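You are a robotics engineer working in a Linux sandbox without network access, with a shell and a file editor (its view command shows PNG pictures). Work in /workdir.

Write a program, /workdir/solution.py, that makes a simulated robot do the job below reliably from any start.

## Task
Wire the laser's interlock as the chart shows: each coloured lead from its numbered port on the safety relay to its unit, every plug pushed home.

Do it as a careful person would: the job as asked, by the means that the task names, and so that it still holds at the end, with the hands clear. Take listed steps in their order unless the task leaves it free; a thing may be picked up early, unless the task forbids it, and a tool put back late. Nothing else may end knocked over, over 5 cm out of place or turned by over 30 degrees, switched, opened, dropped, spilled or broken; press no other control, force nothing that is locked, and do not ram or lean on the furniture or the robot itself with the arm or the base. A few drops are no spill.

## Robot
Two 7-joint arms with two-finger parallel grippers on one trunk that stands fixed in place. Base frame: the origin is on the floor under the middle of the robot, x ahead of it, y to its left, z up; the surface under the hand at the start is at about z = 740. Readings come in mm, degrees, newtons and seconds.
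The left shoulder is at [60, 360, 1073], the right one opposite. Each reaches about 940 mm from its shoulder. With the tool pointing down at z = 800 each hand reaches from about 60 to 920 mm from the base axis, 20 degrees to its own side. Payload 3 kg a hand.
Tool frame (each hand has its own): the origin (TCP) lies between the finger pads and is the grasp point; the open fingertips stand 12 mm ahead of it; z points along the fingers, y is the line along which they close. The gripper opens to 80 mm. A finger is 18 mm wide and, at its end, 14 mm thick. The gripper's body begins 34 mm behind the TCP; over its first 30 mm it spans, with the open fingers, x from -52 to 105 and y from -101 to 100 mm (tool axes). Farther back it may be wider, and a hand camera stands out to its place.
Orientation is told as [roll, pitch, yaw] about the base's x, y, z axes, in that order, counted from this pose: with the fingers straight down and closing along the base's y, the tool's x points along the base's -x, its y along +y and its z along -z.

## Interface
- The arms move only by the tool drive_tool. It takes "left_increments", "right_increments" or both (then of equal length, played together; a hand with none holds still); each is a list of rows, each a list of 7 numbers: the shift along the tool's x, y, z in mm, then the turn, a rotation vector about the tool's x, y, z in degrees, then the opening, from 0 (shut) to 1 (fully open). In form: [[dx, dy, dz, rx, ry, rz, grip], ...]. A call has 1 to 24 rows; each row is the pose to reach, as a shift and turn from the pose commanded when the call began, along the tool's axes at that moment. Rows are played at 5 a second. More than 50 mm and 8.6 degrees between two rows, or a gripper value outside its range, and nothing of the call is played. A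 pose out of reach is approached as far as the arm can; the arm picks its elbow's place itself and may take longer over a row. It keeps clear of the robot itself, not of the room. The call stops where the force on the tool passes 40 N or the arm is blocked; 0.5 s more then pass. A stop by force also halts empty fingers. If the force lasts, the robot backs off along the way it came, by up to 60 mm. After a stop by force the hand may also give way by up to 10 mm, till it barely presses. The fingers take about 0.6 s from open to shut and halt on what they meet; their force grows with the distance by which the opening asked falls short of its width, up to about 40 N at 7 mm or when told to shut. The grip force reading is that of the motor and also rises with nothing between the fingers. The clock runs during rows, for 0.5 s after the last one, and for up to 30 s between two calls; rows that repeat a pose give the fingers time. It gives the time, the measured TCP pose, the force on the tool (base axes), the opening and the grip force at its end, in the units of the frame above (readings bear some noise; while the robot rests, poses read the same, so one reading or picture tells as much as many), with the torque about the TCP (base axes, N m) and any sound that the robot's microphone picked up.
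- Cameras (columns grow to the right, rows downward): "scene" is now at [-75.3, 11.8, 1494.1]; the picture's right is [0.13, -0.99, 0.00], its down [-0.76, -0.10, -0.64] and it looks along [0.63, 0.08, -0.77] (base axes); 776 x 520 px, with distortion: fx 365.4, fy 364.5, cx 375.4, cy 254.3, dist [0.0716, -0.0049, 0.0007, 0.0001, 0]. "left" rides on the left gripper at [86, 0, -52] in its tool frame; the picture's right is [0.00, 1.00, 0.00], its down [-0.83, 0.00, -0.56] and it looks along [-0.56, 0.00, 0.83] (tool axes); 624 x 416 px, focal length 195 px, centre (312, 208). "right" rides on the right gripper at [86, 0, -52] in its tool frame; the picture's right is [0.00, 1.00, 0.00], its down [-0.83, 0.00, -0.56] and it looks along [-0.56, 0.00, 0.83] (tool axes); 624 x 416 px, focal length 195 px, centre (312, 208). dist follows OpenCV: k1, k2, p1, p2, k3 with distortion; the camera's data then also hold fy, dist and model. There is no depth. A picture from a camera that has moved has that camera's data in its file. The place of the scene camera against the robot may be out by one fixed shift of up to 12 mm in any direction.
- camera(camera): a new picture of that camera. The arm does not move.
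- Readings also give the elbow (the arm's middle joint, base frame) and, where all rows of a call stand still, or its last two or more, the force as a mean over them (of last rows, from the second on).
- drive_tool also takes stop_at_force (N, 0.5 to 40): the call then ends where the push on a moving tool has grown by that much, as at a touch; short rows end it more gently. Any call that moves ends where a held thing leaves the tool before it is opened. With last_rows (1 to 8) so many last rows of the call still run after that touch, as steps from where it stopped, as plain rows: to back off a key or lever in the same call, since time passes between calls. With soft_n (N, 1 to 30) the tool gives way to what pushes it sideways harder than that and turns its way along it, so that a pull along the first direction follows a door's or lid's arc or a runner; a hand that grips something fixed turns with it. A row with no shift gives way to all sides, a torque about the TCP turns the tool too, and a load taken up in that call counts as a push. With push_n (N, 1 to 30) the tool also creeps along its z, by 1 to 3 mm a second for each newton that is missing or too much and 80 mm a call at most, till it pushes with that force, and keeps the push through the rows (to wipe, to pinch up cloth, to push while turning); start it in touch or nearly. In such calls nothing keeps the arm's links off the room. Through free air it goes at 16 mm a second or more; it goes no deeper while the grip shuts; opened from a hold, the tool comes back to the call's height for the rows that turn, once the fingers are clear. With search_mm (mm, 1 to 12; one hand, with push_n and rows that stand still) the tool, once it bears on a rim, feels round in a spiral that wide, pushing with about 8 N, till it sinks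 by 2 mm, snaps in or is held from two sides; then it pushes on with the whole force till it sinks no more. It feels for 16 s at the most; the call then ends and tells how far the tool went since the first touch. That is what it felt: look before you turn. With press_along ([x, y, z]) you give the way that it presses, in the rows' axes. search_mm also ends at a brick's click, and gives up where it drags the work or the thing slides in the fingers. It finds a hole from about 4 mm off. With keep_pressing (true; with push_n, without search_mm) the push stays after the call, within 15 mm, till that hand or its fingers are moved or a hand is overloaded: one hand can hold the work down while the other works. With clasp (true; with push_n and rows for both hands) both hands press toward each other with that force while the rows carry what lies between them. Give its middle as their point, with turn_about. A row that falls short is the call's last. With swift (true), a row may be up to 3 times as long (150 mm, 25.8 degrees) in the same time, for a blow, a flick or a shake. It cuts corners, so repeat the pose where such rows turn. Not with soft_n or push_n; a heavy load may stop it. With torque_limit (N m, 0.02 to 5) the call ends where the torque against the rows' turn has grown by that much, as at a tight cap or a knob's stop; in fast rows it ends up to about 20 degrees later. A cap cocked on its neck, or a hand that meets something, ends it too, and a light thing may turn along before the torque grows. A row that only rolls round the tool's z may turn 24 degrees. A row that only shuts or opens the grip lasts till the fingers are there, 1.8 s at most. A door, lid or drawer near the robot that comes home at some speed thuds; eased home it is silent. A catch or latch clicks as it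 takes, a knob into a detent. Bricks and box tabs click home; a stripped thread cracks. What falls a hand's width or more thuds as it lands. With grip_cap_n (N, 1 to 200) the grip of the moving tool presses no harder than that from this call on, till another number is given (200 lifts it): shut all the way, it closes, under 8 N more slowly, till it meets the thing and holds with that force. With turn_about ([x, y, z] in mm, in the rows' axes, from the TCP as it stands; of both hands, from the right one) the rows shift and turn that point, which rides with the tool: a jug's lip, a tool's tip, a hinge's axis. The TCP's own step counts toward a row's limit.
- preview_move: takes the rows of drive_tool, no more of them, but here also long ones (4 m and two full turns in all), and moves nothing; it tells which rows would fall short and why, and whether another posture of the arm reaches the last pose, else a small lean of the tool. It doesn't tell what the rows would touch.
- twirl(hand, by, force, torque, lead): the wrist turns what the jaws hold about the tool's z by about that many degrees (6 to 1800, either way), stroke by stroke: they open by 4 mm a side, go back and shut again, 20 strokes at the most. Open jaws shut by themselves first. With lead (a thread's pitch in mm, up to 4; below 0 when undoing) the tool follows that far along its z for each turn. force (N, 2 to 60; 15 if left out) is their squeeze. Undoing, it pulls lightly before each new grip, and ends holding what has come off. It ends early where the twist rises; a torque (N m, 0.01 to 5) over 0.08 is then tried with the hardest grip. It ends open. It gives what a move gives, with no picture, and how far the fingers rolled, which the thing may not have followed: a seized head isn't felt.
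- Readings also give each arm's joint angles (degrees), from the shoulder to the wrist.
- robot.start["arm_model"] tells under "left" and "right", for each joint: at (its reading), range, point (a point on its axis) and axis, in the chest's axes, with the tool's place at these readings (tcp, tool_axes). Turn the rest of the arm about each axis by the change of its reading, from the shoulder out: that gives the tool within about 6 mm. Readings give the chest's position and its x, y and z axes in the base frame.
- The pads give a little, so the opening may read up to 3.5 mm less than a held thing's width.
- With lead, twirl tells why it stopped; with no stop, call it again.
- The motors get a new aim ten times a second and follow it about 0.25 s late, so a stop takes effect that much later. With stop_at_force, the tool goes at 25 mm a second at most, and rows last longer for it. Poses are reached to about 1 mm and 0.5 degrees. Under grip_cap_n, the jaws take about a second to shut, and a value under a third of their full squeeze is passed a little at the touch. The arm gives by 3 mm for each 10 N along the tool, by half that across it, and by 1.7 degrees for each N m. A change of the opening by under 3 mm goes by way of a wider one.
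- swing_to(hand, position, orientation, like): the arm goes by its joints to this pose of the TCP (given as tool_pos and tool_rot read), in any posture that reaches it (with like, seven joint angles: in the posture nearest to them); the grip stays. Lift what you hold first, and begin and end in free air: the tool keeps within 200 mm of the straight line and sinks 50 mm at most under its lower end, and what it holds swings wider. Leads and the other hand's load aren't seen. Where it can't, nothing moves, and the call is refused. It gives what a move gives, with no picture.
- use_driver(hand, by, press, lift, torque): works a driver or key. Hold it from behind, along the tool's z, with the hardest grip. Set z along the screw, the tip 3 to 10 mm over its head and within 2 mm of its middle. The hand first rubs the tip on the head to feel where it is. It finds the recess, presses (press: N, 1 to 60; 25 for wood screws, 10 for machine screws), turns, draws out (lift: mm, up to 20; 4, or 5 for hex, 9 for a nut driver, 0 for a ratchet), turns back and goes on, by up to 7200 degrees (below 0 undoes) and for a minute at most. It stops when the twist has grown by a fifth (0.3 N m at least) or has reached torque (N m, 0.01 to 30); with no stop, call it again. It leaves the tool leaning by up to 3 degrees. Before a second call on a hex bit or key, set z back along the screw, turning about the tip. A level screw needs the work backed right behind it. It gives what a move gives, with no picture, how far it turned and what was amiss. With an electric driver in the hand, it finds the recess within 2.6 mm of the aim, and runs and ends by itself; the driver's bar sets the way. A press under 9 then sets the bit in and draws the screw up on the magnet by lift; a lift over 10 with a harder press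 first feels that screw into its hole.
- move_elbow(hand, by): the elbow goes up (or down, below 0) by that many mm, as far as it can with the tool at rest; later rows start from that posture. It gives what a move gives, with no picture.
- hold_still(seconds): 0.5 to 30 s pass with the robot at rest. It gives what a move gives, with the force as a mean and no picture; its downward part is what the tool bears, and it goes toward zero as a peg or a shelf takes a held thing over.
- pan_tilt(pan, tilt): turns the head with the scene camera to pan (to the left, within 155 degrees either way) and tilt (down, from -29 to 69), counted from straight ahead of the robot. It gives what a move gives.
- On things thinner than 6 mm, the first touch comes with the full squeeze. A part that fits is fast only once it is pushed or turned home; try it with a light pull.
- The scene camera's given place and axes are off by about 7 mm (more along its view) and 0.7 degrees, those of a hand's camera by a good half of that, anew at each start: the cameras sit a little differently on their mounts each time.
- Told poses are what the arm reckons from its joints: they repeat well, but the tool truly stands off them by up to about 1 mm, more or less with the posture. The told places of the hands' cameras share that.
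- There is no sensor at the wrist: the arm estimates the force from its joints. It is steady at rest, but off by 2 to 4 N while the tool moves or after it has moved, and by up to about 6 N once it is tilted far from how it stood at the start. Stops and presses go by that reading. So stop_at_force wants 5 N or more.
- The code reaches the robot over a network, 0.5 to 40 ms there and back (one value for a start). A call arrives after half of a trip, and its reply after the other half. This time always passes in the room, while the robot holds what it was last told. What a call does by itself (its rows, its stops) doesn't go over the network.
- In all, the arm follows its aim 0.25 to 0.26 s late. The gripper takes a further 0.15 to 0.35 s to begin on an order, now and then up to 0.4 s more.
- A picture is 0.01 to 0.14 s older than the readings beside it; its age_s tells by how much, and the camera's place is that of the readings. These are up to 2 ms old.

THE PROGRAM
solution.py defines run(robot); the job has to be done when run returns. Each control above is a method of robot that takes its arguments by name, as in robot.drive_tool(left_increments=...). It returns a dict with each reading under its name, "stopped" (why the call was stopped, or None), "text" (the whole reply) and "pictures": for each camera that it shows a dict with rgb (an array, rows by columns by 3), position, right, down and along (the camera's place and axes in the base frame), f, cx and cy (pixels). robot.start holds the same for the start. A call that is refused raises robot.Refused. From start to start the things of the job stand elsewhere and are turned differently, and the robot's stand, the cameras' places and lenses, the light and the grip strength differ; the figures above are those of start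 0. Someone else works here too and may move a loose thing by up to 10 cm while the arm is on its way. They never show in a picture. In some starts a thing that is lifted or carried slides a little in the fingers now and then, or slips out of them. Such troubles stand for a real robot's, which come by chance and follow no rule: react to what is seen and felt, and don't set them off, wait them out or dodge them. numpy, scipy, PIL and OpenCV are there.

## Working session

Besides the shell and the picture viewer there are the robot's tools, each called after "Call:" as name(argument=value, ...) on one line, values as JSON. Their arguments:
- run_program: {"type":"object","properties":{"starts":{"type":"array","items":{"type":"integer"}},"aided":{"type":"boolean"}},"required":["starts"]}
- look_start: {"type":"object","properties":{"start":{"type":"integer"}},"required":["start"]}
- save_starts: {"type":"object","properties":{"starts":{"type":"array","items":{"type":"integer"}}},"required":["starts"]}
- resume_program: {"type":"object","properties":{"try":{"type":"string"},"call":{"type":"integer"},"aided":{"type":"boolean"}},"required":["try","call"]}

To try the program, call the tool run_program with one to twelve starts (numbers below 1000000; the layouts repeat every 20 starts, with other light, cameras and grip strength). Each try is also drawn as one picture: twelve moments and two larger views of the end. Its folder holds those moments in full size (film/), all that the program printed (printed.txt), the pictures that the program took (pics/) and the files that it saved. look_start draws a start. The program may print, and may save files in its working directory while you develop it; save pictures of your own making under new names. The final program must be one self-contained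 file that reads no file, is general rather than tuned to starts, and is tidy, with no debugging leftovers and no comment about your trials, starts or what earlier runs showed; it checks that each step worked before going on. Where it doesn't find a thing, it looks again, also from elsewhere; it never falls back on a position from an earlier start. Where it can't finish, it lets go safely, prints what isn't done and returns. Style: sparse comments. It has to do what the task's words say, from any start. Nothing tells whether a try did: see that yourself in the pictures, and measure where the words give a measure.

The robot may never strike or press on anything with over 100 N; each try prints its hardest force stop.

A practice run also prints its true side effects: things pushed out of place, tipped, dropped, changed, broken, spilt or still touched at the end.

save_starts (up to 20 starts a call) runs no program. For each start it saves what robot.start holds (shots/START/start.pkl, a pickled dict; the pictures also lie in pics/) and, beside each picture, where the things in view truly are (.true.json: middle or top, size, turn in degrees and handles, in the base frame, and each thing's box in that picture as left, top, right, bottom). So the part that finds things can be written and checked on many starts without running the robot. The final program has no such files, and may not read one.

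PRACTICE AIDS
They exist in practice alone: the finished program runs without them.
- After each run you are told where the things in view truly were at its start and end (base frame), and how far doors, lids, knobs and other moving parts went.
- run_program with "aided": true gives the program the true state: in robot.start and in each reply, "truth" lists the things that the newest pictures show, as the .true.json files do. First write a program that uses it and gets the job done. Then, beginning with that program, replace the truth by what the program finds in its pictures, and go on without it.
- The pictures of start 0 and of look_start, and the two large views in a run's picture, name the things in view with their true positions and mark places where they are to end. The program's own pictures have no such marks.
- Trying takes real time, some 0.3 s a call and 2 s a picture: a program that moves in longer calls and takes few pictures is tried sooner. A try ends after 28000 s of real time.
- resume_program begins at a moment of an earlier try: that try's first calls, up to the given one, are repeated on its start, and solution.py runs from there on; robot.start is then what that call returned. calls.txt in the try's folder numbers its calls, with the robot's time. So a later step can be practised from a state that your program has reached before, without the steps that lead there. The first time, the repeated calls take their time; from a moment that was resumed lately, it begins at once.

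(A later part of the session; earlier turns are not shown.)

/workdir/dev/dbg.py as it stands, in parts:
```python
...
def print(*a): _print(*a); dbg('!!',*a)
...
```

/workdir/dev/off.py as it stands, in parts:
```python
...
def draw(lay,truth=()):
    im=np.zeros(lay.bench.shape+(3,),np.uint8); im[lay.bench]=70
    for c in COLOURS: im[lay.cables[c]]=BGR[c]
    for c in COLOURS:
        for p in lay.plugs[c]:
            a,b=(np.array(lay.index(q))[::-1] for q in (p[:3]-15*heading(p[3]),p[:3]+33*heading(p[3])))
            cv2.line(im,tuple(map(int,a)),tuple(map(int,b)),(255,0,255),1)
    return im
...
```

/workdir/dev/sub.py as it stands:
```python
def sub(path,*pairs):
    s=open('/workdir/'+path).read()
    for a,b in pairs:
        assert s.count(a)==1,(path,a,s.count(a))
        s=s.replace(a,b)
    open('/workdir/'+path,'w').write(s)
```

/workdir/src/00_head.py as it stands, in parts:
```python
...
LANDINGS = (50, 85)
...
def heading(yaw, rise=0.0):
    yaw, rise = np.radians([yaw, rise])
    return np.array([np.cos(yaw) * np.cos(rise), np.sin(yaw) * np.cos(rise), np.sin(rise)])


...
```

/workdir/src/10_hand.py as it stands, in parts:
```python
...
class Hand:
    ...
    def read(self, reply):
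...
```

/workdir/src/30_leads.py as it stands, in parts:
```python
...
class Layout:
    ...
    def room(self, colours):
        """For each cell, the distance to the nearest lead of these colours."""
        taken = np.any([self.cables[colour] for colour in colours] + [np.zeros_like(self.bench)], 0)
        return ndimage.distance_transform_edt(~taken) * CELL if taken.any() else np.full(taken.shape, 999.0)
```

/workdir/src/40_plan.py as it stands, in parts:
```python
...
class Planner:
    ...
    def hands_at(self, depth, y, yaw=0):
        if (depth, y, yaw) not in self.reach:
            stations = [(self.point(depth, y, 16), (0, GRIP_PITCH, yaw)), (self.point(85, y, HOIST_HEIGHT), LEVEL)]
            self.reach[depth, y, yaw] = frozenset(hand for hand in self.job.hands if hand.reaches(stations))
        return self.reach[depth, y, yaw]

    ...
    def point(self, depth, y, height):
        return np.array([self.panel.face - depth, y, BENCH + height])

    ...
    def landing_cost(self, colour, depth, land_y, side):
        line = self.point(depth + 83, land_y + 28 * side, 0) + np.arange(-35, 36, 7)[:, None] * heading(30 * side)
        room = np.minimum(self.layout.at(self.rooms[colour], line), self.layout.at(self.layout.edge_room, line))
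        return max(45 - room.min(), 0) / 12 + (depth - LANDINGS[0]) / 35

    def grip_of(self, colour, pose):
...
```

```bash
cd /workdir; cat src/20_panel.py src/25_chart.py src/30_leads.py
```

```text
def yellow(rgb):
    hue, saturation, value = cv2.split(cv2.cvtColor(rgb.astype(np.uint8), cv2.COLOR_RGB2HSV))
    return (hue >= 20) & (hue <= 34) & (saturation > 120) & (value > 50)


def locate_relay(picture):
    """Rough middle of the relay's front edge, from the scene camera."""
    v, u = np.nonzero(ndimage.binary_opening(yellow(picture["rgb"]), np.ones((4, 4))))
    if len(u) < 300:
        return None
    matrix = np.array([[picture["f"], 0, picture["cx"]], [0, picture.get("fy", picture["f"]), picture["cy"]], [0, 0, 1]])
    pixels = np.stack([u, v], 1).astype(np.float32)[:, None] + 0.5
    flat = cv2.undistortPoints(pixels, matrix, np.array(picture.get("dist", np.zeros(5)), float))[:, 0]
    rays = np.c_[flat, np.ones(len(flat))] @ np.array([picture["right"], picture["down"], picture["along"]])
    x, y, _ = (picture["position"] + rays * (BENCH - picture["position"][2]) / rays[:, 2:]).T
    front = np.percentile(x[x > 0], 2)
    y = y[abs(x - front - 10) < 25]
    middle = max(np.arange(-700, 700, 4), key=lambda c: np.sum(abs(y - c) < 100))
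    return np.array([front, np.mean(np.percentile(y[abs(y - middle) < 115], [2, 98]))])


def ring_match(image, step):
    """Correlation with a socket's pale ring and dark hole; `step` is the image's mm a pixel."""
    half = int(9.5 / step)
    radius = np.hypot(*np.mgrid[-half - 6:half + 7, -half - 6:half + 7]) * step
    ring = np.clip((radius - 4.3) / step + 0.5, 0, 1) * np.clip((9.2 - radius) / step + 0.5, 0, 1)
    ring = ndimage.gaussian_filter(ring, 0.9 / step)[6:-6, 6:-6]
    inside = radius[6:-6, 6:-6] < 10.5
    ring = (ring - ring[inside].mean()) * inside
    image = image.astype(float)
    dot, total, squares = (cv2.filter2D(a, -1, b.astype(float))[half:-half, half:-half]
                           for a, b in ((image, ring), (image, inside), (image ** 2, inside)))
    return dot / np.linalg.norm(ring) / np.sqrt(squares - total ** 2 / inside.sum() + 4.0 * inside.sum())


def find_rings(view, relay):
    """The sockets in a view, left to right, and the index of port 1 among them."""
    xs = relay[0] + np.arange(-80.0, 60.0)
    left = relay[1] + 500
    score = np.array([ring_match(view.sample(view.grey, grid([x, left + 9, BENCH + SOCKET_HEIGHT + 9], [0, -1, 0], -UP,
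                                                             1018, 19)), 1.0)[0] for x in xs])
    wide = ndimage.maximum_filter(score, (5, 5))
    ports = sum(np.roll(wide, -int(k * PORT_PITCH), 1) for k in range(5)) / 5
    row, first = np.unravel_index(ports.argmax(), ports.shape)
    if ports[row, first] < 0.7:
        return None
    peaks = np.argwhere((score == ndimage.maximum_filter(score, (21, 25))) & (score > 0.65))
    peaks = sorted((p for p in peaks if abs(p[0] - row) < 9), key=lambda p: p[1])
    index = int(np.argmin([abs(p[1] - first) for p in peaks]))
    return np.array([[xs[i], left - j, BENCH + SOCKET_HEIGHT] for i, j in peaks]), index


def ring_pixel(view, socket, reach):
    step, span = 0.5, int(reach / 0.5)
    half = (19 + span) * step
    points = grid(socket + [0, -half, half], [0, step, 0], -step * UP, 39 + 2 * span, 39 + 2 * span)
    uv = view.project(points)
    if uv.min() < 0 or (uv > np.array(view.grey.shape[::-1]) - 1).any():
        return None
    score = ring_match(view.sample(view.grey, points), step)
    i, j = np.unravel_index(score.argmax(), score.shape)
    if score[i, j] < 0.78 or min(i, j) == 0 or max(i, j) == 2 * span:
        return None
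    down, across = ((a - c) / (2 * (a - 2 * b + c)) for a, b, c in (score[i - 1:i + 2, j], score[i, j - 1:j + 2]))
    return view.project(socket + step * np.array([0, j + across - span, span - i - down]))


def adjust(views, sockets):
    """Fits both cameras' mounts and the row of sockets to views (hand index, view) together."""
    count, middle = len(sockets), sockets[:, 1].mean()

    def row(p):
        y = p[15:15 + count]
        return np.c_[p[12] + p[13] * (y - middle) / 1000, y, np.full(count, p[14])]

    def misfit(p):
        shifts = p[15 + count:].reshape(-1, 3)
        parts = [p[:12] / np.tile([4, 4, 6, 0.45, 0.45, 0.45], 2), shifts.ravel() / 0.6]
        for (hand, view), (which, pixels), shift in zip(views, sightings, shifts):
            view.correct(p[6 * hand:6 * hand + 6])
            parts.append((view.project(row(p)[which] + shift) - pixels).ravel() / 0.3)
        return np.concatenate(parts)

    p = np.r_[np.zeros(12), sockets[:, 0].mean(), 0, sockets[0, 2], sockets[:, 1], np.zeros(3 * len(views))]
    for reach in (14, 8, 4):
        sightings = []
        for hand, view in views:
            view.correct(p[6 * hand:6 * hand + 6])
            found = {k: ring_pixel(view, s, reach) for k, s in enumerate(row(p)) if np.linalg.norm(s - view.place) < 420}
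            found = {k: uv for k, uv in found.items() if uv is not None}
            sightings.append((list(found), np.reshape(list(found.values()), (-1, 2))))
        p = least_squares(misfit, p, loss="cauchy").x
    misfit(p)
    seen = np.bincount([k for which, _ in sightings for k in which], minlength=count)
    return p[:12].reshape(2, 6), row(p), seen


class Panel:
    """The row of boxes; `sockets` maps port numbers and unit names to places."""

    def __init__(self, sockets):
        self.sockets = sockets
        places = np.array(list(sockets.values()))
        self.face = places[:, 0].mean()
        self.right, self.left = places[:, 1].min() - 36, places[:, 1].max() + 36
        self.middle = (self.left + self.right) / 2
        self.standoff = float(np.clip(500.0, self.face - 215, self.face - 130))

    def home(self, end):
        """Where the middle of a seated plug's body is."""
        return self.sockets[end] - [GRIP_BACK - SEATED_DEPTH, 0, 0]

    def grip(self, end):
        return self.home(end) + [-1.5, 0, GRIP_HEIGHT]

    def covers(self, y):
        return (y > self.right) & (y < self.left)

    def gap(self, pos, yaw):
        """How far a hand that grips at bench height stays from the boxes."""
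        outline = pos + HAND_OUTLINE @ [heading(yaw), heading(yaw + 90)]
        beside = np.maximum(self.right - outline[:, 1], outline[:, 1] - self.left)
        return np.maximum(self.face - outline[:, 0], beside).min()


def chart_stripes(rgb):
    """For each colour, the ends of the level lines of that colour in a picture."""
    rgb = cv2.GaussianBlur(rgb / np.median(rgb[rgb.min(2) > 0.7 * rgb.max(2)], 0), (0, 0), 1.0)
    strength, hue = chroma(rgb)
    stripes = {colour: [] for colour in HUES}
    for colour, (middle, spread, full) in HUES.items():
        mask = (strength > 0.2 * full * (rgb.mean(2) + 0.1)) & (abs(wrap(hue - middle)) < spread - 4)
        labels, count = ndimage.label(ndimage.binary_opening(mask, np.ones((2, 11))))
        for label in range(1, count + 1):
            v, u = np.nonzero(labels == label)
            line = np.polyfit(u, v, 1)
            if np.ptp(u) > 80 and abs(line[0]) < 0.4 and np.std(v - np.polyval(line, u)) < 0.035 * np.ptp(u):
                stripes[colour].append([(end, np.polyval(line, end)) for end in (u.min(), u.max())])
    return stripes


def fit_rows(ends):
    """Row numbers for the stripes, and the map from (share of a stripe's length, row) to the picture, with its misfit."""
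    length = np.median(ends[:, 1, 0] - ends[:, 0, 0])
    heights = ends[:, :, 1].mean(1)
    rows = np.rint((heights - heights.min()) / (ROW_PITCH * length))
    flat = np.array([(along, row) for row in rows for along in (0, 1)], np.float32)
    warp = cv2.findHomography(flat, ends.reshape(-1, 2))[0] if len(set(rows)) == len(rows) else None
    if warp is None or np.ptp(ends[:, 1, 0] - ends[:, 0, 0]) > 0.25 * length:
        return np.inf, None, None
    return abs(cv2.perspectiveTransform(flat[None], warp)[0] - ends.reshape(-1, 2)).max() / length, rows, warp


def read_chart(view, face, y):
    """The chart's rows from the top, each as the lead's colour and a picture of the unit's name."""
    up = heading(0, 62)
    rgb = view.sample(view.rgb, grid([face + 170, y + 450, BENCH + 140] + 220 * up, [0, -1, 0], -up, 900, 440))
    stripes = chart_stripes(rgb)
    fits = [fit_rows(np.array(ends)) for ends in itertools.product(*stripes.values())]
    misfit, rows, warp = min(fits, key=lambda fit: fit[0], default=(np.inf, None, None))
    if misfit > 0.05:
        return None

    def cell(row, left, right):
        step = LABEL_SCALE / 2
        spots = grid([left, row - 0.4], [step, 0], [0, step / ROW_PITCH], int((right - left) / step), int(0.8 * ROW_PITCH / step))
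        return cv2.remap(rgb, cv2.perspectiveTransform(spots, warp).astype(np.float32), None, cv2.INTER_LINEAR)

    top = -1 if yellow(cell(-1, -0.3, -0.05)).mean() > 0.4 else 0
    colours = dict(zip(rows, stripes))
    if rows.max() > top + 4:
        return None
    return [(colours.get(row, "white"), cell(row, 0.94, 1.78).mean(2)) for row in range(top, top + 5)]


def unit_label(views, socket):
    """The sharpest picture of the label over a unit's socket."""
    spots = grid(socket + [0, 26, LABEL_HEIGHT + 4.7], [0, -0.5, 0], -0.5 * UP, 105, 20)
    labels = [view.sample(view.grey, spots) for view in views]
    return max(labels, key=lambda label: (label.min() > 0) * np.mean(abs(np.diff(cv2.blur(label, (1, 3))))) / (label.mean() + 1))


def likeness(name, label):
    name, label = (cv2.GaussianBlur(image / (ndimage.grey_closing(image, (9, 9)) + 1), (0, 0), 1.0) for image in (name, label))
    return max(cv2.matchTemplate(name, cv2.resize(label, None, fx=wide, fy=tall), cv2.TM_CCOEFF_NORMED).max()
               for wide in np.arange(0.86, 1.13, 0.03) for tall in (0.85, 1.0, 1.15))


def match_units(rows, labels):
    """For each row of the chart the index of the label that it names; None unless that is beyond doubt."""
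    score = np.array([[likeness(name, label) for label in labels] for _, name in rows])
    orders = sorted(itertools.permutations(range(len(labels)), len(rows)), key=lambda order: -score[range(len(rows)), order].sum())
    best, second = (score[range(len(rows)), order] for order in orders[:2])
    return orders[0] if best.sum() - second.sum() > 0.2 and np.median(best) > 0.6 else None


def ramp(value, low, high):
    return np.clip((value - low) / (high - low), 0.0, 1.0)


def disc(radius):
    return np.hypot(*np.mgrid[-int(radius):int(radius) + 1, -int(radius):int(radius) + 1]) <= radius


def without_specks(mask, least):
    labels, _ = ndimage.label(mask, np.ones((3, 3)))
    return mask & (np.bincount(labels.ravel())[labels] >= least)


def traces(tint, least):
    """The patches of a tint that are large enough, and strong somewhere."""
    return without_specks(ndimage.binary_propagation(tint > 0.75, np.ones((3, 3)), tint > 0.4), least)


class LeadView:
    """A view sorted into the leads' colours; `open` leaves out the fingers and the boxes."""

    def __init__(self, view, panel):
        self.view, self.place, self.rays = view, view.place, view.rays()
        x, y, _ = np.moveaxis(self.place + self.rays * (BENCH - self.place[2]) / np.minimum(self.rays[..., 2:], -1e-3), 2, 0)
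        at_face = self.place[1] + self.rays[..., 1] * (panel.face - self.place[0]) / np.maximum(self.rays[..., 0], 1e-3)
        boxes = (x > panel.face - 1) & (panel.covers(y) | panel.covers(at_face) | (x > panel.face + 70))
        fingers = view.project(view.fingertip)[1] - 3
        self.open = ~boxes & (np.indices(x.shape)[0] < fingers)
        bench = self.open & (x > panel.face - 230) & (x < panel.face) & (abs(y - self.place[1]) < 300)
        if bench.sum() < 2000:
            bench = self.open
        level = np.median(view.rgb[bench & (view.grey > 0.55 * np.percentile(view.grey[bench], 80))], 0)
        rgb = cv2.GaussianBlur(view.rgb / level, (0, 0), 0.5)
        strength, hue = chroma(rgb)
        coarse = np.where(self.open, rgb.mean(2), 1.0)[4::8, 4::8]
        light = cv2.resize(np.clip(ndimage.median_filter(coarse, 9), 0.85, 1.5), x.shape[::-1]).astype(np.float32)
        self.tints = {name: ramp(strength / light, 0.12 * full, 0.6 * full) * (abs(wrap(hue - middle)) < spread)
                      for name, (middle, spread, full) in HUES.items()}
        pale = rgb.min(2) / light * (strength < 0.35 * light)
        peak = ndimage.maximum_filter(cv2.GaussianBlur(pale, (0, 0), 1.5), 21)
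        self.tints["white"] = ramp(pale, 1.12, np.maximum(0.4 + 0.62 * peak, 1.4))
        self.shade = rgb.mean(2)

    def sample(self, image, points):
        return self.view.sample((image * self.open).astype(np.float32), points)


def plug_outline(place, rays, pose):
    """How far rays pass outside a plug's coloured part, and how far behind its tip; pose is x, y, z, yaw, rise."""
    axis = -heading(pose[3], pose[4])
    offset = place - pose[:3] + GRIP_BACK * axis
    ray_along, start = rays @ axis, offset @ axis
    flat, aside = rays - ray_along[:, None] * axis, offset - start * axis
    sine = np.linalg.norm(flat, axis=1) + 1e-9
    reach = -(flat @ aside) / sine ** 2
    miss = np.linalg.norm(aside + reach[:, None] * flat, axis=1)
    station, slope = start + reach * ray_along, ray_along / sine
    outside = np.full(len(rays), 99.0)
    for first, last, radius in PLUG_STEPS:
        beyond = abs(station - np.clip(station, first, last))
        edge = np.maximum(miss - radius, (beyond - abs(slope) * np.sqrt(np.maximum(radius ** 2 - miss ** 2, 0))) * sine)
        outside = np.minimum(outside, np.where(beyond > 0, edge, miss - radius))
    entry = station - slope * np.sqrt(np.maximum(BODY_RADIUS ** 2 - miss ** 2, 0))
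    return np.maximum(outside, (PLUG_STEPS[0][0] - entry) * sine), station


def fit_plug(views, colour, pose, free, blurs=(2.5, 1.2)):
    """Adjusts the `free` entries of a plug's pose to the views; also gives the match, 1 at best."""
    pose = np.array(pose, float)
    for blur in blurs:
        patches, covered, whole = [], 0, 1
        for lead in views:
            u, v = lead.view.project(pose[:3])
            half = 55 * lead.view.f / max((pose[:3] - lead.place) @ lead.view.axes[2], 30.0)
            skip = int(half / 70) + 1
            box = np.s_[max(int(v - half), 0):max(int(v + half), 0):skip, max(int(u - half), 0):max(int(u + half), 0):skip]
            rays, own = lead.rays[box].reshape(-1, 3), lead.tints[colour][box].ravel()
            hidden = sum(lead.tints[other][box].ravel() for other in HUES if other != colour) > 0.5
            outside, station = plug_outline(lead.place, rays, pose)
            weight = np.where((station < 23) & (colour == "white"), GLINT_WEIGHT, 1.0)
            near = (outside < 2 + 2 * blur) & (station < 56) & lead.open[box].ravel()
            keep = near & ~hidden
            covered, whole = covered + np.sum(near & hidden & (outside < 0)), whole + np.sum(near & (outside < 0))
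            patches.append((lead.place, rays[keep], own[keep], weight[keep]))
        seen, weight = (np.concatenate([patch[k] for patch in patches]) for k in (2, 3))
        if seen.sum() < 25:
            return pose, 0.0

        def drawn(values):
            pose[free] = values
            return np.concatenate([0.5 - 0.5 * np.tanh(plug_outline(place, rays, pose)[0] / blur) for place, rays, *_ in patches])

        start, scale = pose[free], np.array([1, 1, 1, 4, 4.0])[free]
        change = least_squares(lambda change: np.r_[weight * (drawn(start + (change - 1) * scale) - seen), (change - 1) * 0.05],
                               np.ones(len(free)), diff_step=1e-2, xtol=1e-3, ftol=1e-4, max_nfev=25).x
        model = drawn(start + (change - 1) * scale)
    if min(model.std(), seen.std()) < 0.05:
        return pose, 0.0
    spread = np.cov(model, seen, aweights=weight ** 2)
    return pose, float(spread[0, 1] / np.sqrt(spread[0, 0] * spread[1, 1])) - 0.4 * covered / whole


def settled(pose):
    """A fitted pose made to rest on the bench: exactly flat where it is nearly so."""
    raised = max(pose[2] - BENCH - BODY_RADIUS, 0)
    rise = max(pose[4], -3 * raised - 3)
    flat = raised < 2.6 and abs(rise) < 5.5
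    return np.array([*pose[:2], BENCH + BODY_RADIUS + (0 if flat else raised), pose[3], 0 if flat else rise])


@functools.cache
def plug_templates():
    """A plug's outline from above for every ten degrees of yaw."""
    rays = grid([18 * CELL, 18 * CELL, -1e4], [0, -CELL, 0], [-CELL, 0, 0], 37, 37).reshape(-1, 3) / 1e4
    outlines = (plug_outline(1e4 * UP, rays / np.linalg.norm(rays, axis=1, keepdims=True), np.array([0, 0, 0, yaw, 0]))[0]
                for yaw in range(0, 360, 10))
    return [(0.5 - 0.5 * np.tanh(outline / 1.5)).reshape(37, 37).astype(np.float32) for outline in outlines]


def plausibility(lead, colour, pose):
    """What speaks against a fitted plug: no cable behind it, its colour ahead of it, or its body out of view."""
    fans = pose[:3] - 24 * heading(pose[3]) - np.array([15, 22, 29])[:, None, None] * [heading(pose[3] + a) for a in range(-52, 53, 4)]
    tail = np.minimum(sum(lead.sample(tint, fans) * (1 if name == colour else 0.5) for name, tint in lead.tints.items()), 1)
    body, collar = (grid(pose[:3] + ahead * heading(pose[3]), step * heading(pose[3]), UP, 8, 1) for ahead, step in ((-12, 3), (14, 1)))
    return -0.2 * (1 - tail.max(1).mean()) - 0.12 * lead.sample(lead.tints[colour], collar).min() - 0.5 * (1 - lead.sample(lead.open, body).mean())


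def find_plugs(lead, colour, cells, allowed):
    """Plugs of a colour that lie on the bench, as (pose, match)."""
    cells = cells + 5 * UP
    tint = lead.sample(lead.tints[colour], cells)
    thick = cv2.GaussianBlur(cv2.filter2D(tint, -1, disc(6.2 / CELL) / disc(6.2 / CELL).sum()), (0, 0), 1.0)
    peaks = np.argwhere((thick == ndimage.maximum_filter(thick, int(20 / CELL))) & (thick > 0.55) & allowed)
    found = []
    for i, j in sorted(peaks, key=lambda p: -thick[tuple(p)])[:6]:
        patch = np.pad(tint, 23)[i:i + 47, j:j + 47]
        scores = np.array([cv2.matchTemplate(patch, template, cv2.TM_CCOEFF_NORMED) for template in plug_templates()])
        score = scores.max((1, 2))
        fits = []
        for k in [k for k in np.argsort(-score) if score[k] >= max(score[k - 1], score[(k + 1) % 36], 0.75 * score.max())][:2]:
            place = cells[i, j, :2] - CELL * (np.array(np.unravel_index(scores[k].argmax(), scores[k].shape)) - 5)
            pose, match = fit_plug([lead], colour, [*place, BENCH + BODY_RADIUS, 10 * k, 0], [0, 1, 3])
            fits.append((np.r_[pose[:3], wrap(pose[3]), 0], match + plausibility(lead, colour, pose)))
        found.append(max(fits, key=lambda fit: fit[1]))
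    return [(pose, match) for pose, match in found if match > 0.7]


def metal_points(pose):
    """Points on the outline of a plug's pin and collar, seen from above."""
    ahead, left = heading(pose[3]), heading(pose[3] + 90)
    return np.array([pose[:3] + (GRIP_BACK - back) * ahead + side * (4 if back < 12 else BODY_RADIUS) * left
                     for back in range(0, 25, 3) for side in (-1, 0, 1)])


def clutter(views, pose, others):
    """Places (x, y) round a plug where a finger would meet something else."""
    cells = grid([pose[0] + 45, pose[1] + 45, 0], [0, -1, 0], [-1, 0, 0], 91, 91)
    heights = BENCH + np.array([3.0, 8.0, 14.0, 22.0] if len(views) > 1 else [3.0])
    taken = np.ones((len(heights), 91, 91), bool)
    for lead in views:
        anything = sum(lead.tints.values())
        for k, height in enumerate(heights):
            rays = (cells + height * UP - lead.place).reshape(-1, 3)
            outside, _ = plug_outline(lead.place, rays / np.linalg.norm(rays, axis=1, keepdims=True), pose)
            taken[k] &= (lead.sample(anything, cells + height * UP) > 0.5) & (outside.reshape(91, 91) > 2.5)
    points = cells[without_specks(taken.any(0), 14)]
    ahead, aside = along_and_across(points - pose[:3], pose[3])
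    own = (abs(aside) < 11) & (ahead > 5)
    return np.vstack([points[~own]] + [metal_points(other) for other in others])[:, :2]


def crossings(masks):
    """Where one lead's mask breaks off at another and goes on beyond it, as (lower, upper, cell)."""
    for lower, mask in masks.items():
        pieces = ndimage.value_indices(ndimage.label(mask, np.ones((3, 3)))[0], ignore_value=0).values()
        for one, other in itertools.combinations([np.transpose(piece) for piece in pieces], 2):
            apart, nearest = KDTree(one).query(other)
            gap = np.rint(np.linspace(one[nearest[apart.argmin()]], other[apart.argmin()], 21)).astype(int)
            if apart.min() * CELL < 65:
                yield from ((lower, upper, tuple(gap[10])) for upper in masks
                            if upper != lower and masks[upper][tuple(gap.T)].mean() > 0.2)


class Layout:
    """The bench from above: where each lead and its loose plugs lie."""

    def __init__(self, views, panel, seated):
        self.views, self.panel = views, panel
        self.cells = grid([panel.face + 70, panel.middle + 800, BENCH + 3], [0, -CELL, 0], [-CELL, 0, 0], 1060, 270)
        seen = np.array([lead.sample(lead.open, self.cells) > 0.99 for lead in views])
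        apart = np.array([np.linalg.norm(self.cells - lead.place, axis=2) for lead in views])
        self.nearest = np.where(seen, apart, 9999).argmin(0)
        self.zones = [ndimage.maximum_filter(self.nearest == k, 41) for k in range(len(views))]

        shade = np.choose(self.nearest, [lead.sample(lead.shade, self.cells) for lead in views])
        lit = ndimage.binary_opening(ndimage.binary_closing(shade > 0.55, disc(4)), disc(8))
        self.bench = without_specks(ndimage.binary_fill_holes(lit), 5000)
        self.edge_room = ndimage.distance_transform_edt(self.bench | (self.cells[..., 0] > panel.face - 60)) * CELL
        self.plugs = {colour: self.loose_plugs(colour, seated[colour]) if len(seated[colour]) < 2 else [] for colour in COLOURS}
        shiny = self.edge_room < 3
        for pose in sum(self.plugs.values(), []):
            shiny[self.index(metal_points(pose))] = True
        around = ndimage.distance_transform_edt(~self.bench) * CELL < 45
        masks = [{colour: traces(lead.sample(tint, self.cells) * around, 12) for colour, tint in lead.tints.items()}
                 for lead in views]
        for lead, own in zip(views, masks):
            solid = ndimage.binary_opening(own["white"], np.ones((2, 2))) & ~ndimage.binary_dilation(shiny, disc(4))
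            own["white"] = traces(lead.sample(lead.tints["white"], self.cells) * solid, 20)
        self.cables = {colour: without_specks(np.choose(self.nearest, [own[colour] for own in masks]) & (self.edge_room > 10), 30)
                       for colour in COLOURS}
        self.crossings = [(lower, upper, self.cells[cell]) for k, own in enumerate(masks)
                          for lower, upper, cell in crossings(own) if self.zones[k][cell]]

    def loose_plugs(self, colour, ends):
        """Plugs on the bench, surest first, other than those that are in the sockets `ends`."""
        found, plugs = [], []
        near_boxes = (self.edge_room > 0) & (abs(self.cells[..., 1] - self.panel.middle) < (self.panel.left - self.panel.middle + 60))
        for lead, zone in zip(self.views, self.zones):
            area = (self.bench | near_boxes) & zone
            for end in ends:
                ray = self.panel.home(end) - [5, 0, 0] - lead.place
                area &= np.linalg.norm(self.cells - lead.place - ray * (BENCH + 5 - lead.place[2]) / ray[2], axis=2) > 26
            found += find_plugs(lead, colour, self.cells, area)
        for pose, _ in sorted(found, key=lambda fit: -fit[1]):
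            if all(np.linalg.norm(pose[:2] - other[:2]) > 13 for other in plugs):
                plugs.append(pose)
        return plugs[:2 - len(ends)]

    def pinches(self, colour, room):
        """The few best places where a cable runs straight and free, as (pose, cost)."""
        cable, found = self.cells[self.cables[colour]], []
        for point in cable[::30]:
            near = cable[np.linalg.norm(cable - point, axis=1) < 14]
            middle = near.mean(0)
            (width, length), axes = np.linalg.eigh((near - middle)[:, :2].T @ (near - middle)[:, :2] / len(near))
            free = min(self.at(room, middle), self.at(self.edge_room, middle) + 10)
            if width < 4.5 and length > 45 and free > 22:
                yaw = wrap(2 * np.degrees(np.arctan2(axes[1, 1], axes[0, 1]))) / 2
                from_plugs = min([np.linalg.norm(pose[:3] - middle) for pose in self.plugs[colour]] + [140])
                found.append((np.r_[middle, yaw, 0], max(35 - free, 0) / 2 + (140 - from_plugs) / 20))
        return sorted(found, key=lambda pinch: pinch[1])[:8]

    def index(self, points):
        steps = np.rint((self.cells[0, 0, :2] - np.asarray(points)[..., :2]) / CELL).astype(int)
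        return tuple(np.moveaxis(np.clip(steps, 0, np.array(self.cells.shape[:2]) - 1), -1, 0))

    def at(self, image, points):
        return image[self.index(points)]

    def others(self, pose):
        return [other for other in sum(self.plugs.values(), []) if 12 < np.linalg.norm(other[:2] - pose[:2]) < 90]

    def room(self, colours):
        """For each cell, the distance to the nearest lead of these colours."""
        taken = np.any([self.cables[colour] for colour in colours] + [np.zeros_like(self.bench)], 0)
        return ndimage.distance_transform_edt(~taken) * CELL if taken.any() else np.full(taken.shape, 999.0)
```

```bash
cd /workdir; cat dev/t_plan.py dev/dbg.py dev/build.sh dev/sub.py; nproc
```

```text
exec(open('dev/off.py').read())
import json
class R: pass
def curve(p,q,za=0):
    best=None
    for k in np.arange(20,300,5):
        a=p[:2]-23*heading(p[3])[:2];d=q[:2]-23*heading(q[3])[:2];b=a-k*heading(p[3])[:2];c=d-k*heading(q[3])[:2]
        t=np.linspace(0,1,80)[:,None];P=(1-t)**3*a+3*t*(1-t)**2*b+3*t*t*(1-t)*c+t**3*d
        if np.linalg.norm(np.diff(P,axis=0),axis=1).sum()>340: break
    return P
class ML(Layout):
    def __init__(s,panel,state,order,seated):
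        s.panel=panel;s.cells=grid([panel.face+70,panel.middle+800,BENCH+3],[0,-CELL,0],[-CELL,0,0],1060,270)
        lab=np.zeros((270,1060),np.uint8)
        for c in order:
            P=np.array(s.index(curve(*state[c])))[::-1].T.astype(np.int32);k=COLOURS.index(c)+1
            cv2.polylines(lab,[P],False,k,3)
            for p in state[c]: cv2.line(lab,*[tuple(map(int,np.array(s.index(p[:3]+u*heading(p[3])))[::-1])) for u in(-8,5)],k,9)
        yy=s.cells[...,1]-panel.sockets[3][1]; s.bench=(s.cells[...,0]>panel.face-283)&(yy<649)&(yy>-740)
        s.edge_room=ndimage.distance_transform_edt(s.bench)*CELL
        s.cables={c:(lab==COLOURS.index(c)+1)&s.bench for c in COLOURS}
        s.crossings=[(lo,up,s.cells[c]) for lo,up,c in crossings({c:lab==COLOURS.index(c)+1 for c in COLOURS})]
        s.plugs={c:[p for p in state[c] if p[2]<770] for c in COLOURS}
def grip_of(self,colour,pose):
    if tuple(pose) not in self.grips: self.grips[tuple(pose)]=grip2(self,colour,pose)
    return self.grips[tuple(pose)]
def grip2(self,colour,pose):
    L=self.layout;pts=L.cells[np.any([m for m in L.cables.values()],0)];o=pts-pose[:3]
    pts=pts[(np.linalg.norm(o,axis=1)<60)&~((abs(o@heading(pose[3]+90))<10)&(abs(o@heading(pose[3]))<30))]
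    return grips(self.panel,pose,np.vstack([pts]+[metal_points(x) for x in L.others(pose)])[:,:2])
Planner.grip_of=grip_of
known={}
rng=np.random.default_rng(int(os.environ.get('SEED',0)))
for s in map(int,sys.argv[1:]) if len(sys.argv)>1 else range(20):
    rb=R();rb.start=pickle.load(open(f'shots/{s}/start.pkl','rb'));job=Job(rb)
    x,y=known.get(s) or locate_relay(rb.start['pictures']['scene'])-[10,0];x,y=round((x+5)/50)*50-5,round((y+5)/50)*50-5;job.panel=pan=mkpanel(x,y)
    job.ends={'green':[1,'DOOR'],'red':['STOP',2],'orange':[3,'BEACON'],'white':['KEY',4],'blue':[5,'SHUTTER']}
    state={c:[] for c in COLOURS}
    for c,P,a,t in tplugs(json.load(open(f'shots/{s}/pics/000_scene.true.json'))['things']): state[c].append(np.r_[(P-5*heading(a))[:2],747.3,a,0])
    order=['white','blue','green','red','orange']
    if os.environ.get('SEED'):
        rng.shuffle(order)
        for c in COLOURS:
            d=np.r_[rng.uniform(-15,15),rng.uniform(-40,40),0,0,0]; state[c]=[p+d for p in state[c]]
    out=[];t0=time.time()
    for n in range(20):
        if len(job.seated)==10: break
        pl=Planner(job,ML(pan,state,order,job.seated)); TR=[]
        _bp=Arm.best_posture
        def bp(self,st):
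            r=_bp(self,st); TR.append((round(st[4][0][1]-y),round(st[-2][0][1]-y),round(st[-2][0][2]),round(r[0],1))); return r
        Arm.best_posture=bp; m=pl.best(); Arm.best_posture=_bp
        if os.environ.get('V') and n in map(int,os.environ['V'].split(',')):
            print(n,{c:[(l.side,round(l.y-y),l.near,[h.side[0] for h in l.hands]) for l in L] for c,L in pl.legs.items()},{c:o for c,o in pl.over.items() if o},pl.parks); print('  ',TR[:14],len(TR))
        if m is None: out.append('STUCK');break
        if m.source: out.append('DETOUR '+m.colour+str(m.source));break
        other=[p for p in state[m.colour] if p is not m.pose][0];hoist=any(l.rows for l in m.route)
        last=m.route[-1][0]
        new=np.r_[last[:2]+([23,0] if m.socket else 0),780 if m.socket else 747.3,0,0]
        if hoist:
            ly=m.route[4][0][1];side=np.sign(ly-last[1]);other=np.array([m.route[4][0][0]-83,ly+25*side,747.3,side*(35 if m.socket else 28),0])
        state[m.colour]=[new,other];order.remove(m.colour);order.append(m.colour)
        if m.socket: job.seated.add(m.socket)
        else: job.parks[m.colour]+=1
        out.append(f"{m.hand.side[0].upper()}{m.colour[0]}{'^%d/%d>'%(x-m.route[4][0][0],abs(ly-last[1])) if hoist else '-'}{str(m.socket)[:2] if m.socket else '(%d)'%(last[1]-y)}"+('!%.0f'%m.grip.cost if m.grip.cost>2 else ''))
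    print(s,round(x),round(y),' '.join(out),'%.0fs'%(time.time()-t0),flush=True)


import pickle as _pk, time as _time, traceback as _tb
LOG=[]; _f=open('dbg.txt','w'); _N=[0,0.0]
np.set_printoptions(precision=1,suppress=True,linewidth=220)
def dbg(*a): _f.write('%3d %4.0f '%tuple(_N)+' '.join(map(str,a))+'\n'); _f.flush()
_print=print
def print(*a): _print(*a); dbg('!!',*a)
def extra(r): return [l[:130] for l in r['text'].split('\n') if l and not l.startswith(('left_','right_','chest','head','time_s','left joints','right joints','stops so far'))]
class _Robot:
    def __init__(s,r): s.r=r; s.start=r.start; s.Refused=r.Refused; s.last=None
    def __getattr__(s,n):
        def call(**k):
            if n=='swing_to':
                h=JOB[0].hands[k['hand']=='right']; p=h.arm.chain(np.linspace(h.joints,k['like'],20))[0]; sw='max x %d (ends %d %d) min z %d'%(p[:,0].max(),p[0,0],p[-1,0],p[:,2].min())
            try: r=getattr(s.r,n)(**k)
            except s.Refused as e: dbg('!! REFUSED',n,e); raise
            _N[0]+=1; _N[1]=r.get('time_s',_N[1]); s.last=r
            if n=='swing_to': dbg('   swing',k['hand'],np.array(k['position']),sw)
            return r
        return call
def _wrap(cls,name):
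    def deco(f):
        old=getattr(cls,name); setattr(cls,name,lambda self,*a,**k:f(old,self,*a,**k))
    return deco
JOB=[None]
def _rel(p):
    P=JOB[0] and JOB[0].panel
    return np.array(p[:3])-([P.face,P.sockets['port 3'][1],BENCH] if P else 0)
@_wrap(Job,'__init__')
def _(old,self,robot): JOB[0]=self; old(self,robot)
@_wrap(Hand,'look')
def _(old,self):
    v=old(self); import sys
    fr=sys._getframe(2); names=[]
    while fr and len(names)<6: names.append(fr.f_code.co_name); fr=fr.f_back
    tag=[n for n in names if n not in('look','_','<lambda>','visit')][0]; self.truth=self.robot.last.get('truth')
    if len(LOG)%5==0: _save()
    LOG.append(dict(n=_N[0],tag=tag,side=self.side,mount=self.mount.copy(),pos=self.pos.copy(),angles=self.angles.copy(),gap=self.gap,truth=self.truth,seated=set(JOB[0].seated),colour=getattr(JOB[0],'_c',None)))
    return v
@_wrap(Hand,'play')
def _(old,self,poses,**o):
    r=old(self,poses,**o); e=extra(self.reply)
    er=self.pos-poses[-1][0]; tu=Rotation.from_matrix(self.rot@poses[-1][1].T).as_rotvec(degrees=True)
    if not o and (np.linalg.norm(er)>2.5 or np.linalg.norm(tu)>1.2): dbg('   OFF',er,tu,'F',self.force,self.joints)
    if o or r or e or (self.opening in(0,24) and len(poses)==4 and poses[0] is poses[1]): dbg('   play',self.side[0],{k:v for k,v in o.items() if k!='press_along'},_rel(self.pos),'F',self.force,'gap',self.gap,e)
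    return r
@_wrap(Planner,'best')
def _(old,self):
    t=_time.process_time(); m=old(self); L=self.layout
    dbg('SEE',{c:[tuple(int(x) for x in (*_rel(p)[:2],p[3])) for p in P] for c,P in L.plugs.items() if P},{c:o for c,o in self.over.items() if o},'parks',self.parks)
    if m: dbg('MOVE',m.hand.side,m.colour,_rel(m.pose),round(m.pose[3]),'->',m.socket or _rel(m.route[-1][0]),'hoist %d at %d'%(_rel(m.route[4][0])[1],-_rel(m.route[4][0])[0]) if any(l.rows for l in m.route) else '',m.source or '','grip %.1f'%m.grip.cost,'cpu %.1f'%(_time.process_time()-t)); self.job._c=m.colour
    return m
def _truth(hand,colour,near):
    T=[t for t in getattr(hand,'truth',None) or [] if t['name']==colour+' plug']
    if not T: return None
    t=min(T,key=lambda t:np.linalg.norm(np.array(t['centre'])-near)); a=wrap(t['yaw']+90)
    return np.array(t['centre'])-5*heading(a)-near,float(a),t['tilt']
_grips=grips
def grips(panel,pose,obs):
    g=_grips(panel,pose,obs); import sys
    if sys._getframe(1).f_code.co_name=='take' and g: dbg('   close',_rel(pose),pose[3:],'best %.1f'%g[0].cost,np.array(g[0].angles),g[0].opening,g[0].back,'truth',[_truth(h,JOB[0]._c,pose[:3]) for h in JOB[0].hands if abs(h.pos[1]-pose[1])<60 and h.pos[2]<900])
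    return g
@_wrap(Job,'held_height')
def _(old,self,hand,colour,back):
    r=old(self,hand,colour,back); dbg('   held',round(r,1),'back',back,'truth',_truth(hand,colour,hand.pos)); return r
@_wrap(Job,'find_panel')
def _(old,self):
    old(self); dbg('PANEL',round(self.panel.face,1),round(self.panel.sockets['port 3'][1],1),self.hands[0].mount,self.hands[1].mount,{c:[int(_rel(self.panel.sockets[e])[1]) for e in E] for c,E in self.ends.items()})
@_wrap(Job,'inspect')
def _(old,self,todo,*a):
    r=old(self,todo,*a)
    if todo: dbg('INSPECT',{e[0]+e[-1]:(round(float(r[e]),1) if e in r else None) for e in todo})
    return r
def _save(): _pk.dump(dict(log=LOG,sockets=JOB[0].panel and JOB[0].panel.sockets),open('log.pkl','wb'))
_run=run
def run(robot):
    try: _run(_Robot(robot))
    except Exception: dbg('!! CRASH',_tb.format_exc())
    finally:
        import resource; dbg('END',len(JOB[0].seated),'MB',resource.getrusage(resource.RUSAGE_SELF).ru_maxrss//1024); _save()
#!/bin/sh
cd /workdir; if [ "$1" = final ]; then cat src/*.py > solution.py; else cat src/*.py dev/dbg.py > solution.py; fi; python3 -m py_compile solution.py; python3 -m pyflakes solution.py 2>/dev/null; date
def sub(path,*pairs):
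    s=open('/workdir/'+path).read()
    for a,b in pairs:
        assert s.count(a)==1,(path,a,s.count(a))
        s=s.replace(a,b)
    open('/workdir/'+path,'w').write(s)
2
```

```bash
cd /workdir; python3 - <<'E'
exec(open('dev/sub.py').read())
sub('src/40_plan.py',("""        return max(45 - room.min(), 0) / 12 + (depth - LANDINGS[0]) / 35
""","""        return max(45 - room.min(), 0) / 12 + max(22 - room.min(), 0) / 4 + (depth - LANDINGS[0]) / 35
"""))
E
dev/build.sh; cat dev/off.py | head -30; (timeout 500 python3 dev/t_plan.py 0 1 2 3 4 5 6 7 8 9 > tmp/p1.txt & timeout 500 python3 dev/t_plan.py 10 11 12 13 14 15 16 17 18 19 > tmp/p2.txt; wait); cat tmp/p1.txt tmp/p2.txt
```

```text
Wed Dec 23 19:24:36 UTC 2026
import pickle,glob,os,sys,time
for f in sorted(glob.glob('/workdir/src/*.py')): exec(open(f).read())
np.set_printoptions(precision=1,suppress=True,linewidth=200)
def tplugs(truth):
    return [(t['name'].split()[0],np.array(t['centre'],float),wrap(t['yaw']+90),t['tilt']) for t in truth if t['name'].endswith('plug')]
NAMES=['STOP','KEY',1,2,3,4,5,'DOOR','BEACON','SHUTTER']; OFFS=[265,170,74,37,0,-37,-74,-170,-265,-360]
def mkpanel(xf,y3): return Panel({n:np.array([xf,y3+o,780.]) for n,o in zip(NAMES,OFFS)})
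BGR={'red':(0,0,255),'orange':(0,150,255),'green':(0,200,0),'blue':(255,80,0),'white':(255,255,255)}
def draw(lay,truth=()):
    im=np.zeros(lay.bench.shape+(3,),np.uint8); im[lay.bench]=70
    for c in COLOURS: im[lay.cables[c]]=BGR[c]
    for c in COLOURS:
        for p in lay.plugs[c]:
            a,b=(np.array(lay.index(q))[::-1] for q in (p[:3]-15*heading(p[3]),p[:3]+33*heading(p[3])))
            cv2.line(im,tuple(map(int,a)),tuple(map(int,b)),(255,0,255),1)
    return im
import json
def load_run(name):
    d=pickle.load(open(f'/workdir/runs/{name}/log.pkl','rb'))
    files=[f for f in sorted(glob.glob(f'/workdir/runs/{name}/pics/*.png'),key=lambda f:int(os.path.basename(f).split('_')[0])) if not f.endswith('scene.png') and not os.path.basename(f).startswith('000')]
    assert len(files)>=len(d['log']),(len(files),len(d['log']))
    for l,f in zip(d['log'],files): assert l['side'] in f; l['file']=f
    ren={**{f'port {k}':k for k in range(1,6)},**{f'unit of port {k+1}':n for k,n in enumerate(['DOOR','STOP','BEACON','KEY','SHUTTER'])}}
    for l in d['log']: l['seated']={ren.get(e,e) for e in l['seated']}
    S={ren.get(k,k):v for k,v in (d['sockets'] or {}).items()}
    return d['log'],(Panel(dict(sorted(S.items(),key=lambda kv:-kv[1][1]))) if S else None)
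def picture(f):
    p=json.load(open(f[:-4]+'.json')); p['rgb']=cv2.imread(f)[...,::-1].copy(); return p
def view_of(l): return View(picture(l['file']),l['mount'],l['pos']+orientation(*l['angles'])@[12.,0,15])
def lead_of(l,panel): return LeadView(view_of(l),panel)
0 645 145 Rb^50/100>(-507) Lg^50/100>1 Lg-DO Lo^85/140>3 Lo-BE Lr-ST Rr-2 Rb^85/140>5 Lb-SH Rw^50/100>4 Lw-KE!23 7s
1 745 145 Lg^50/100>(433) Lr^50/100>ST Lr-2 Rb^50/100>SH Rb-5 Lg^50/100>DO Lg-1 Lo^85/100>3 Lo-BE Rw^85/60>4!3 Lw-KE 4s
2 595 145 Lr-2 Lr-ST Rg^50/100>(-527) Rb^50/100>SH Rb-5 Rg^50/100>DO Rg-1 Lo^85/100>3 Lo-BE Rw^50/100>4 Lw-KE!23 8s
3 695 95 Lr^50/100>(513) Rw^50/100>4 Lw-KE Rg^50/100>(-387) Lr^50/120>2 Lr-ST!3 Rb^50/140>SH Rb-5 Rg^85/60>DO Rg-1 Lo^85/60>BE Ro-3 5s
4 745 -5 Rg^50/100>(-667) Rb^50/100>5 Rb-SH Lr-ST Lr-2 Rg^50/100>DO Rg-1 Lo^85/100>3 Ro-BE!3 Rw^50/100>4 Rw-KE!23 4s
5 695 -5 Lo^50/100>(193) Lg^50/100>(413) Lr^50/120>ST Lr-2 Rb^50/100>SH Rb-5 Lg^50/100>DO Rg-1 Lo^85/100>3 Ro-BE!3 Rw^85/80>KE Lw-4 5s
6 695 45 Lg^50/100>(353) Lb^50/100>5 Rb-SH Lg^50/100>DO Rg-1 Lo^85/100>3 Ro-BE!3 Lr^50/100>ST Lr-2 Rw^50/100>4 Rw-KE!23 4s
7 795 145 Lo^50/100>(253) Lr-ST Lr-2 Rg^50/100>(-427) Lw^85/100>KE Lw-4 Rb^50/100>SH Rb-5 Rg^85/60>DO Lg-1 Lo^85/100>3 Ro-BE!3 4s
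8 695 45 Lr-ST Lr-2 Lb^50/100>(133) Rg^50/100>1 Lg-DO Rb^50/100>5 Rb-SH Lo^85/100>3 Ro-BE!3 Rw^50/100>4 Rw-KE!23 4s
9 745 -5 Rg^50/100>(-447) Rw^85/100>KE Lw-4 Rb^50/100>SH Rb-5 Rg^85/100>1 Lg-DO Lo^85/100>3 Ro-BE!3 Lr^50/140>2!4 Lr-ST 6s
10 695 95 Lg^50/100>(433) Lr^50/100>ST Lr-2 Rb^50/100>SH Rb-5 Lg^50/100>DO Rg-1 Lo^85/100>3 Lo-BE Rw^50/100>4 Lw-KE!23 4s
11 695 45 Lr-ST Lr-2 Rw^85/100>KE Lw-4 Lo^50/100>(453) Rb^50/100>(-387) Rb-SH Rb-5 Rg-1!4 Lg-DO Lo^85/100>3 Ro-BE!3 5s
12 645 145 Rg^50/100>(-527) Lb^50/100>5 Lb-SH Lr-ST Rr-2 Rg^50/100>DO Rg-1 Lo^85/100>3 Lo-BE Lw^85/80>KE Lw-4 5s
13 645 95 Lb^50/100>(353) Lg^50/100>1 Lg-DO Lb^50/100>5 Lb-SH Lo^85/100>3 Lo-BE Lr^50/100>ST Lr-2 Rw^50/100>4 Lw-KE!23 5s
14 645 145 Rg^50/100>(-427) Lr^50/120>ST Lr-2 Rb^50/60>SH Rb-5!2 Lw^50/140>KE Lw-4 Rg^85/100>1 Lg-DO Lo^85/100>3 Lo-BE 6s
15 695 145 Rg^50/100>(-427) Lr^50/100>ST Lr-2 Lw^85/100>KE Lw-4 Rb^50/100>SH Rb-5 Rg^85/100>1 Lg-DO Lo^85/100>3 Lo-BE 5s
16 795 95 Rw^50/100>(-267) Lr-ST Lr-2 Rb^50/120>SH Rb-5 Lg-DO Lg-1 Lo^85/100>3 Ro-BE Rw^85/40>4 Lw-KE 4s
17 645 195 Rg^50/100>(-647) Lr^50/100>ST Lr-2 Lw^85/100>KE Lw-4 Lb^50/100>SH Rb-5 Rg^85/60>DO Lg-1 Lo^85/100>3 Lo-BE 5s
18 695 95 Lo^50/100>(193) Lg^50/100>(413) Lr^50/120>ST Lr-2 Rb^50/100>SH Rb-5 Lg^50/100>DO Rg-1 Lo^85/100>3 Lo-BE Rw^50/100>4 Lw-KE!23 4s
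19 645 145 Rg^50/100>(-527) Lr^50/100>2 Lr-ST Lb^50/100>SH Rb-5 Rg^50/100>DO Rg-1 Lo^85/100>3 Lo-BE Lw^50/100>4 Lw-KE!23 7s
```

```bash
cd /workdir; cat > tmp/t1.py <<'E'
src=open('dev/t_plan.py').read()
src=src.replace("        if m is None: out.append","""        if m and m.colour=='white':
            for d in (50,85):
                for off in (60,80,100,120,140):
                    line = pl.point(d + 83, y-37+off + 28, 0) + np.arange(-35, 36, 7)[:, None] * heading(30)
                    print(d,off,round(pl.landing_cost('white',d,y-37+off,1),1),pl.layout.at(pl.rooms['white'],line).round(), [h.side for h in pl.hands_at(d+83,y-37+off+28,30)])
            im=draw(pl.layout); cv2.imwrite('tmp/a.png',cv2.resize(im[:,300:800],None,fx=2,fy=2))
        if m is None: out.append""")
exec(src)
E
python3 tmp/t1.py 0
```

```text
50 60 9.2 [28. 23. 19. 16. 13. 11.  5.  0.  2.  4.  3.] ['right', 'left']
50 80 9.2 [33. 26. 18. 12.  5.  0.  3.  8. 16. 20. 20.] ['right', 'left']
50 100 9.2 [23. 14.  8.  2.  0.  6. 13. 20. 27. 34. 40.] ['right', 'left']
50 120 9.2 [13.  5.  0.  2.  8. 15. 22. 28. 35. 41. 48.] ['left']
50 140 9.2 [ 8.  0.  0.  7. 13. 20. 26. 32. 39. 45. 51.] ['left']
85 60 9.1 [60. 56. 51. 48. 44. 39. 31. 25. 18. 11.  3.] ['right', 'left']
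85 80 10.2 [62. 56. 48. 42. 35. 28. 21. 14.  7.  0.  2.] ['right', 'left']
85 100 10.2 [54. 46. 40. 33. 26. 19. 12.  5.  0.  2. 10.] ['right', 'left']
85 120 10.2 [46. 39. 32. 26. 20. 13.  6.  0.  0.  8. 15.] ['left']
85 140 10.2 [41. 35. 28. 21. 15.  9.  3.  0.  3.  9. 16.] ['left']
50 60 9.2 [28. 23. 19. 16. 13. 11.  5.  0.  2.  4.  3.] ['right', 'left']
50 80 9.2 [33. 26. 18. 12.  5.  0.  3.  8. 16. 20. 20.] ['right', 'left']
50 100 7.4 [24. 16. 10.  6.  5.  9. 15. 21. 28. 34. 40.] ['right', 'left']
50 120 9.2 [13.  5.  0.  2.  8. 15. 22. 28. 35. 41. 48.] ['left']
50 140 9.2 [ 8.  0.  0.  7. 13. 20. 26. 32. 39. 45. 51.] ['left']
85 60 9.1 [60. 56. 51. 48. 44. 39. 31. 25. 18. 11.  3.] ['right', 'left']
85 80 8.7 [63. 57. 49. 43. 36. 29. 22. 16.  9.  5.  6.] ['right', 'left']
85 100 10.2 [54. 46. 40. 33. 26. 19. 12.  5.  0.  2. 10.] ['right', 'left']
85 120 10.2 [46. 39. 32. 26. 20. 13.  6.  0.  0.  8. 15.] ['left']
85 140 10.2 [41. 35. 28. 21. 15.  9.  3.  0.  3.  9. 16.] ['left']
0 645 145 Rb^50/100>(-507) Lg^50/100>1 Lg-DO Lo^85/140>3 Lo-BE Lr-ST Rr-2 Rb^85/140>5 Lb-SH Rw^50/100>4 Lw-KE!23 7s
```

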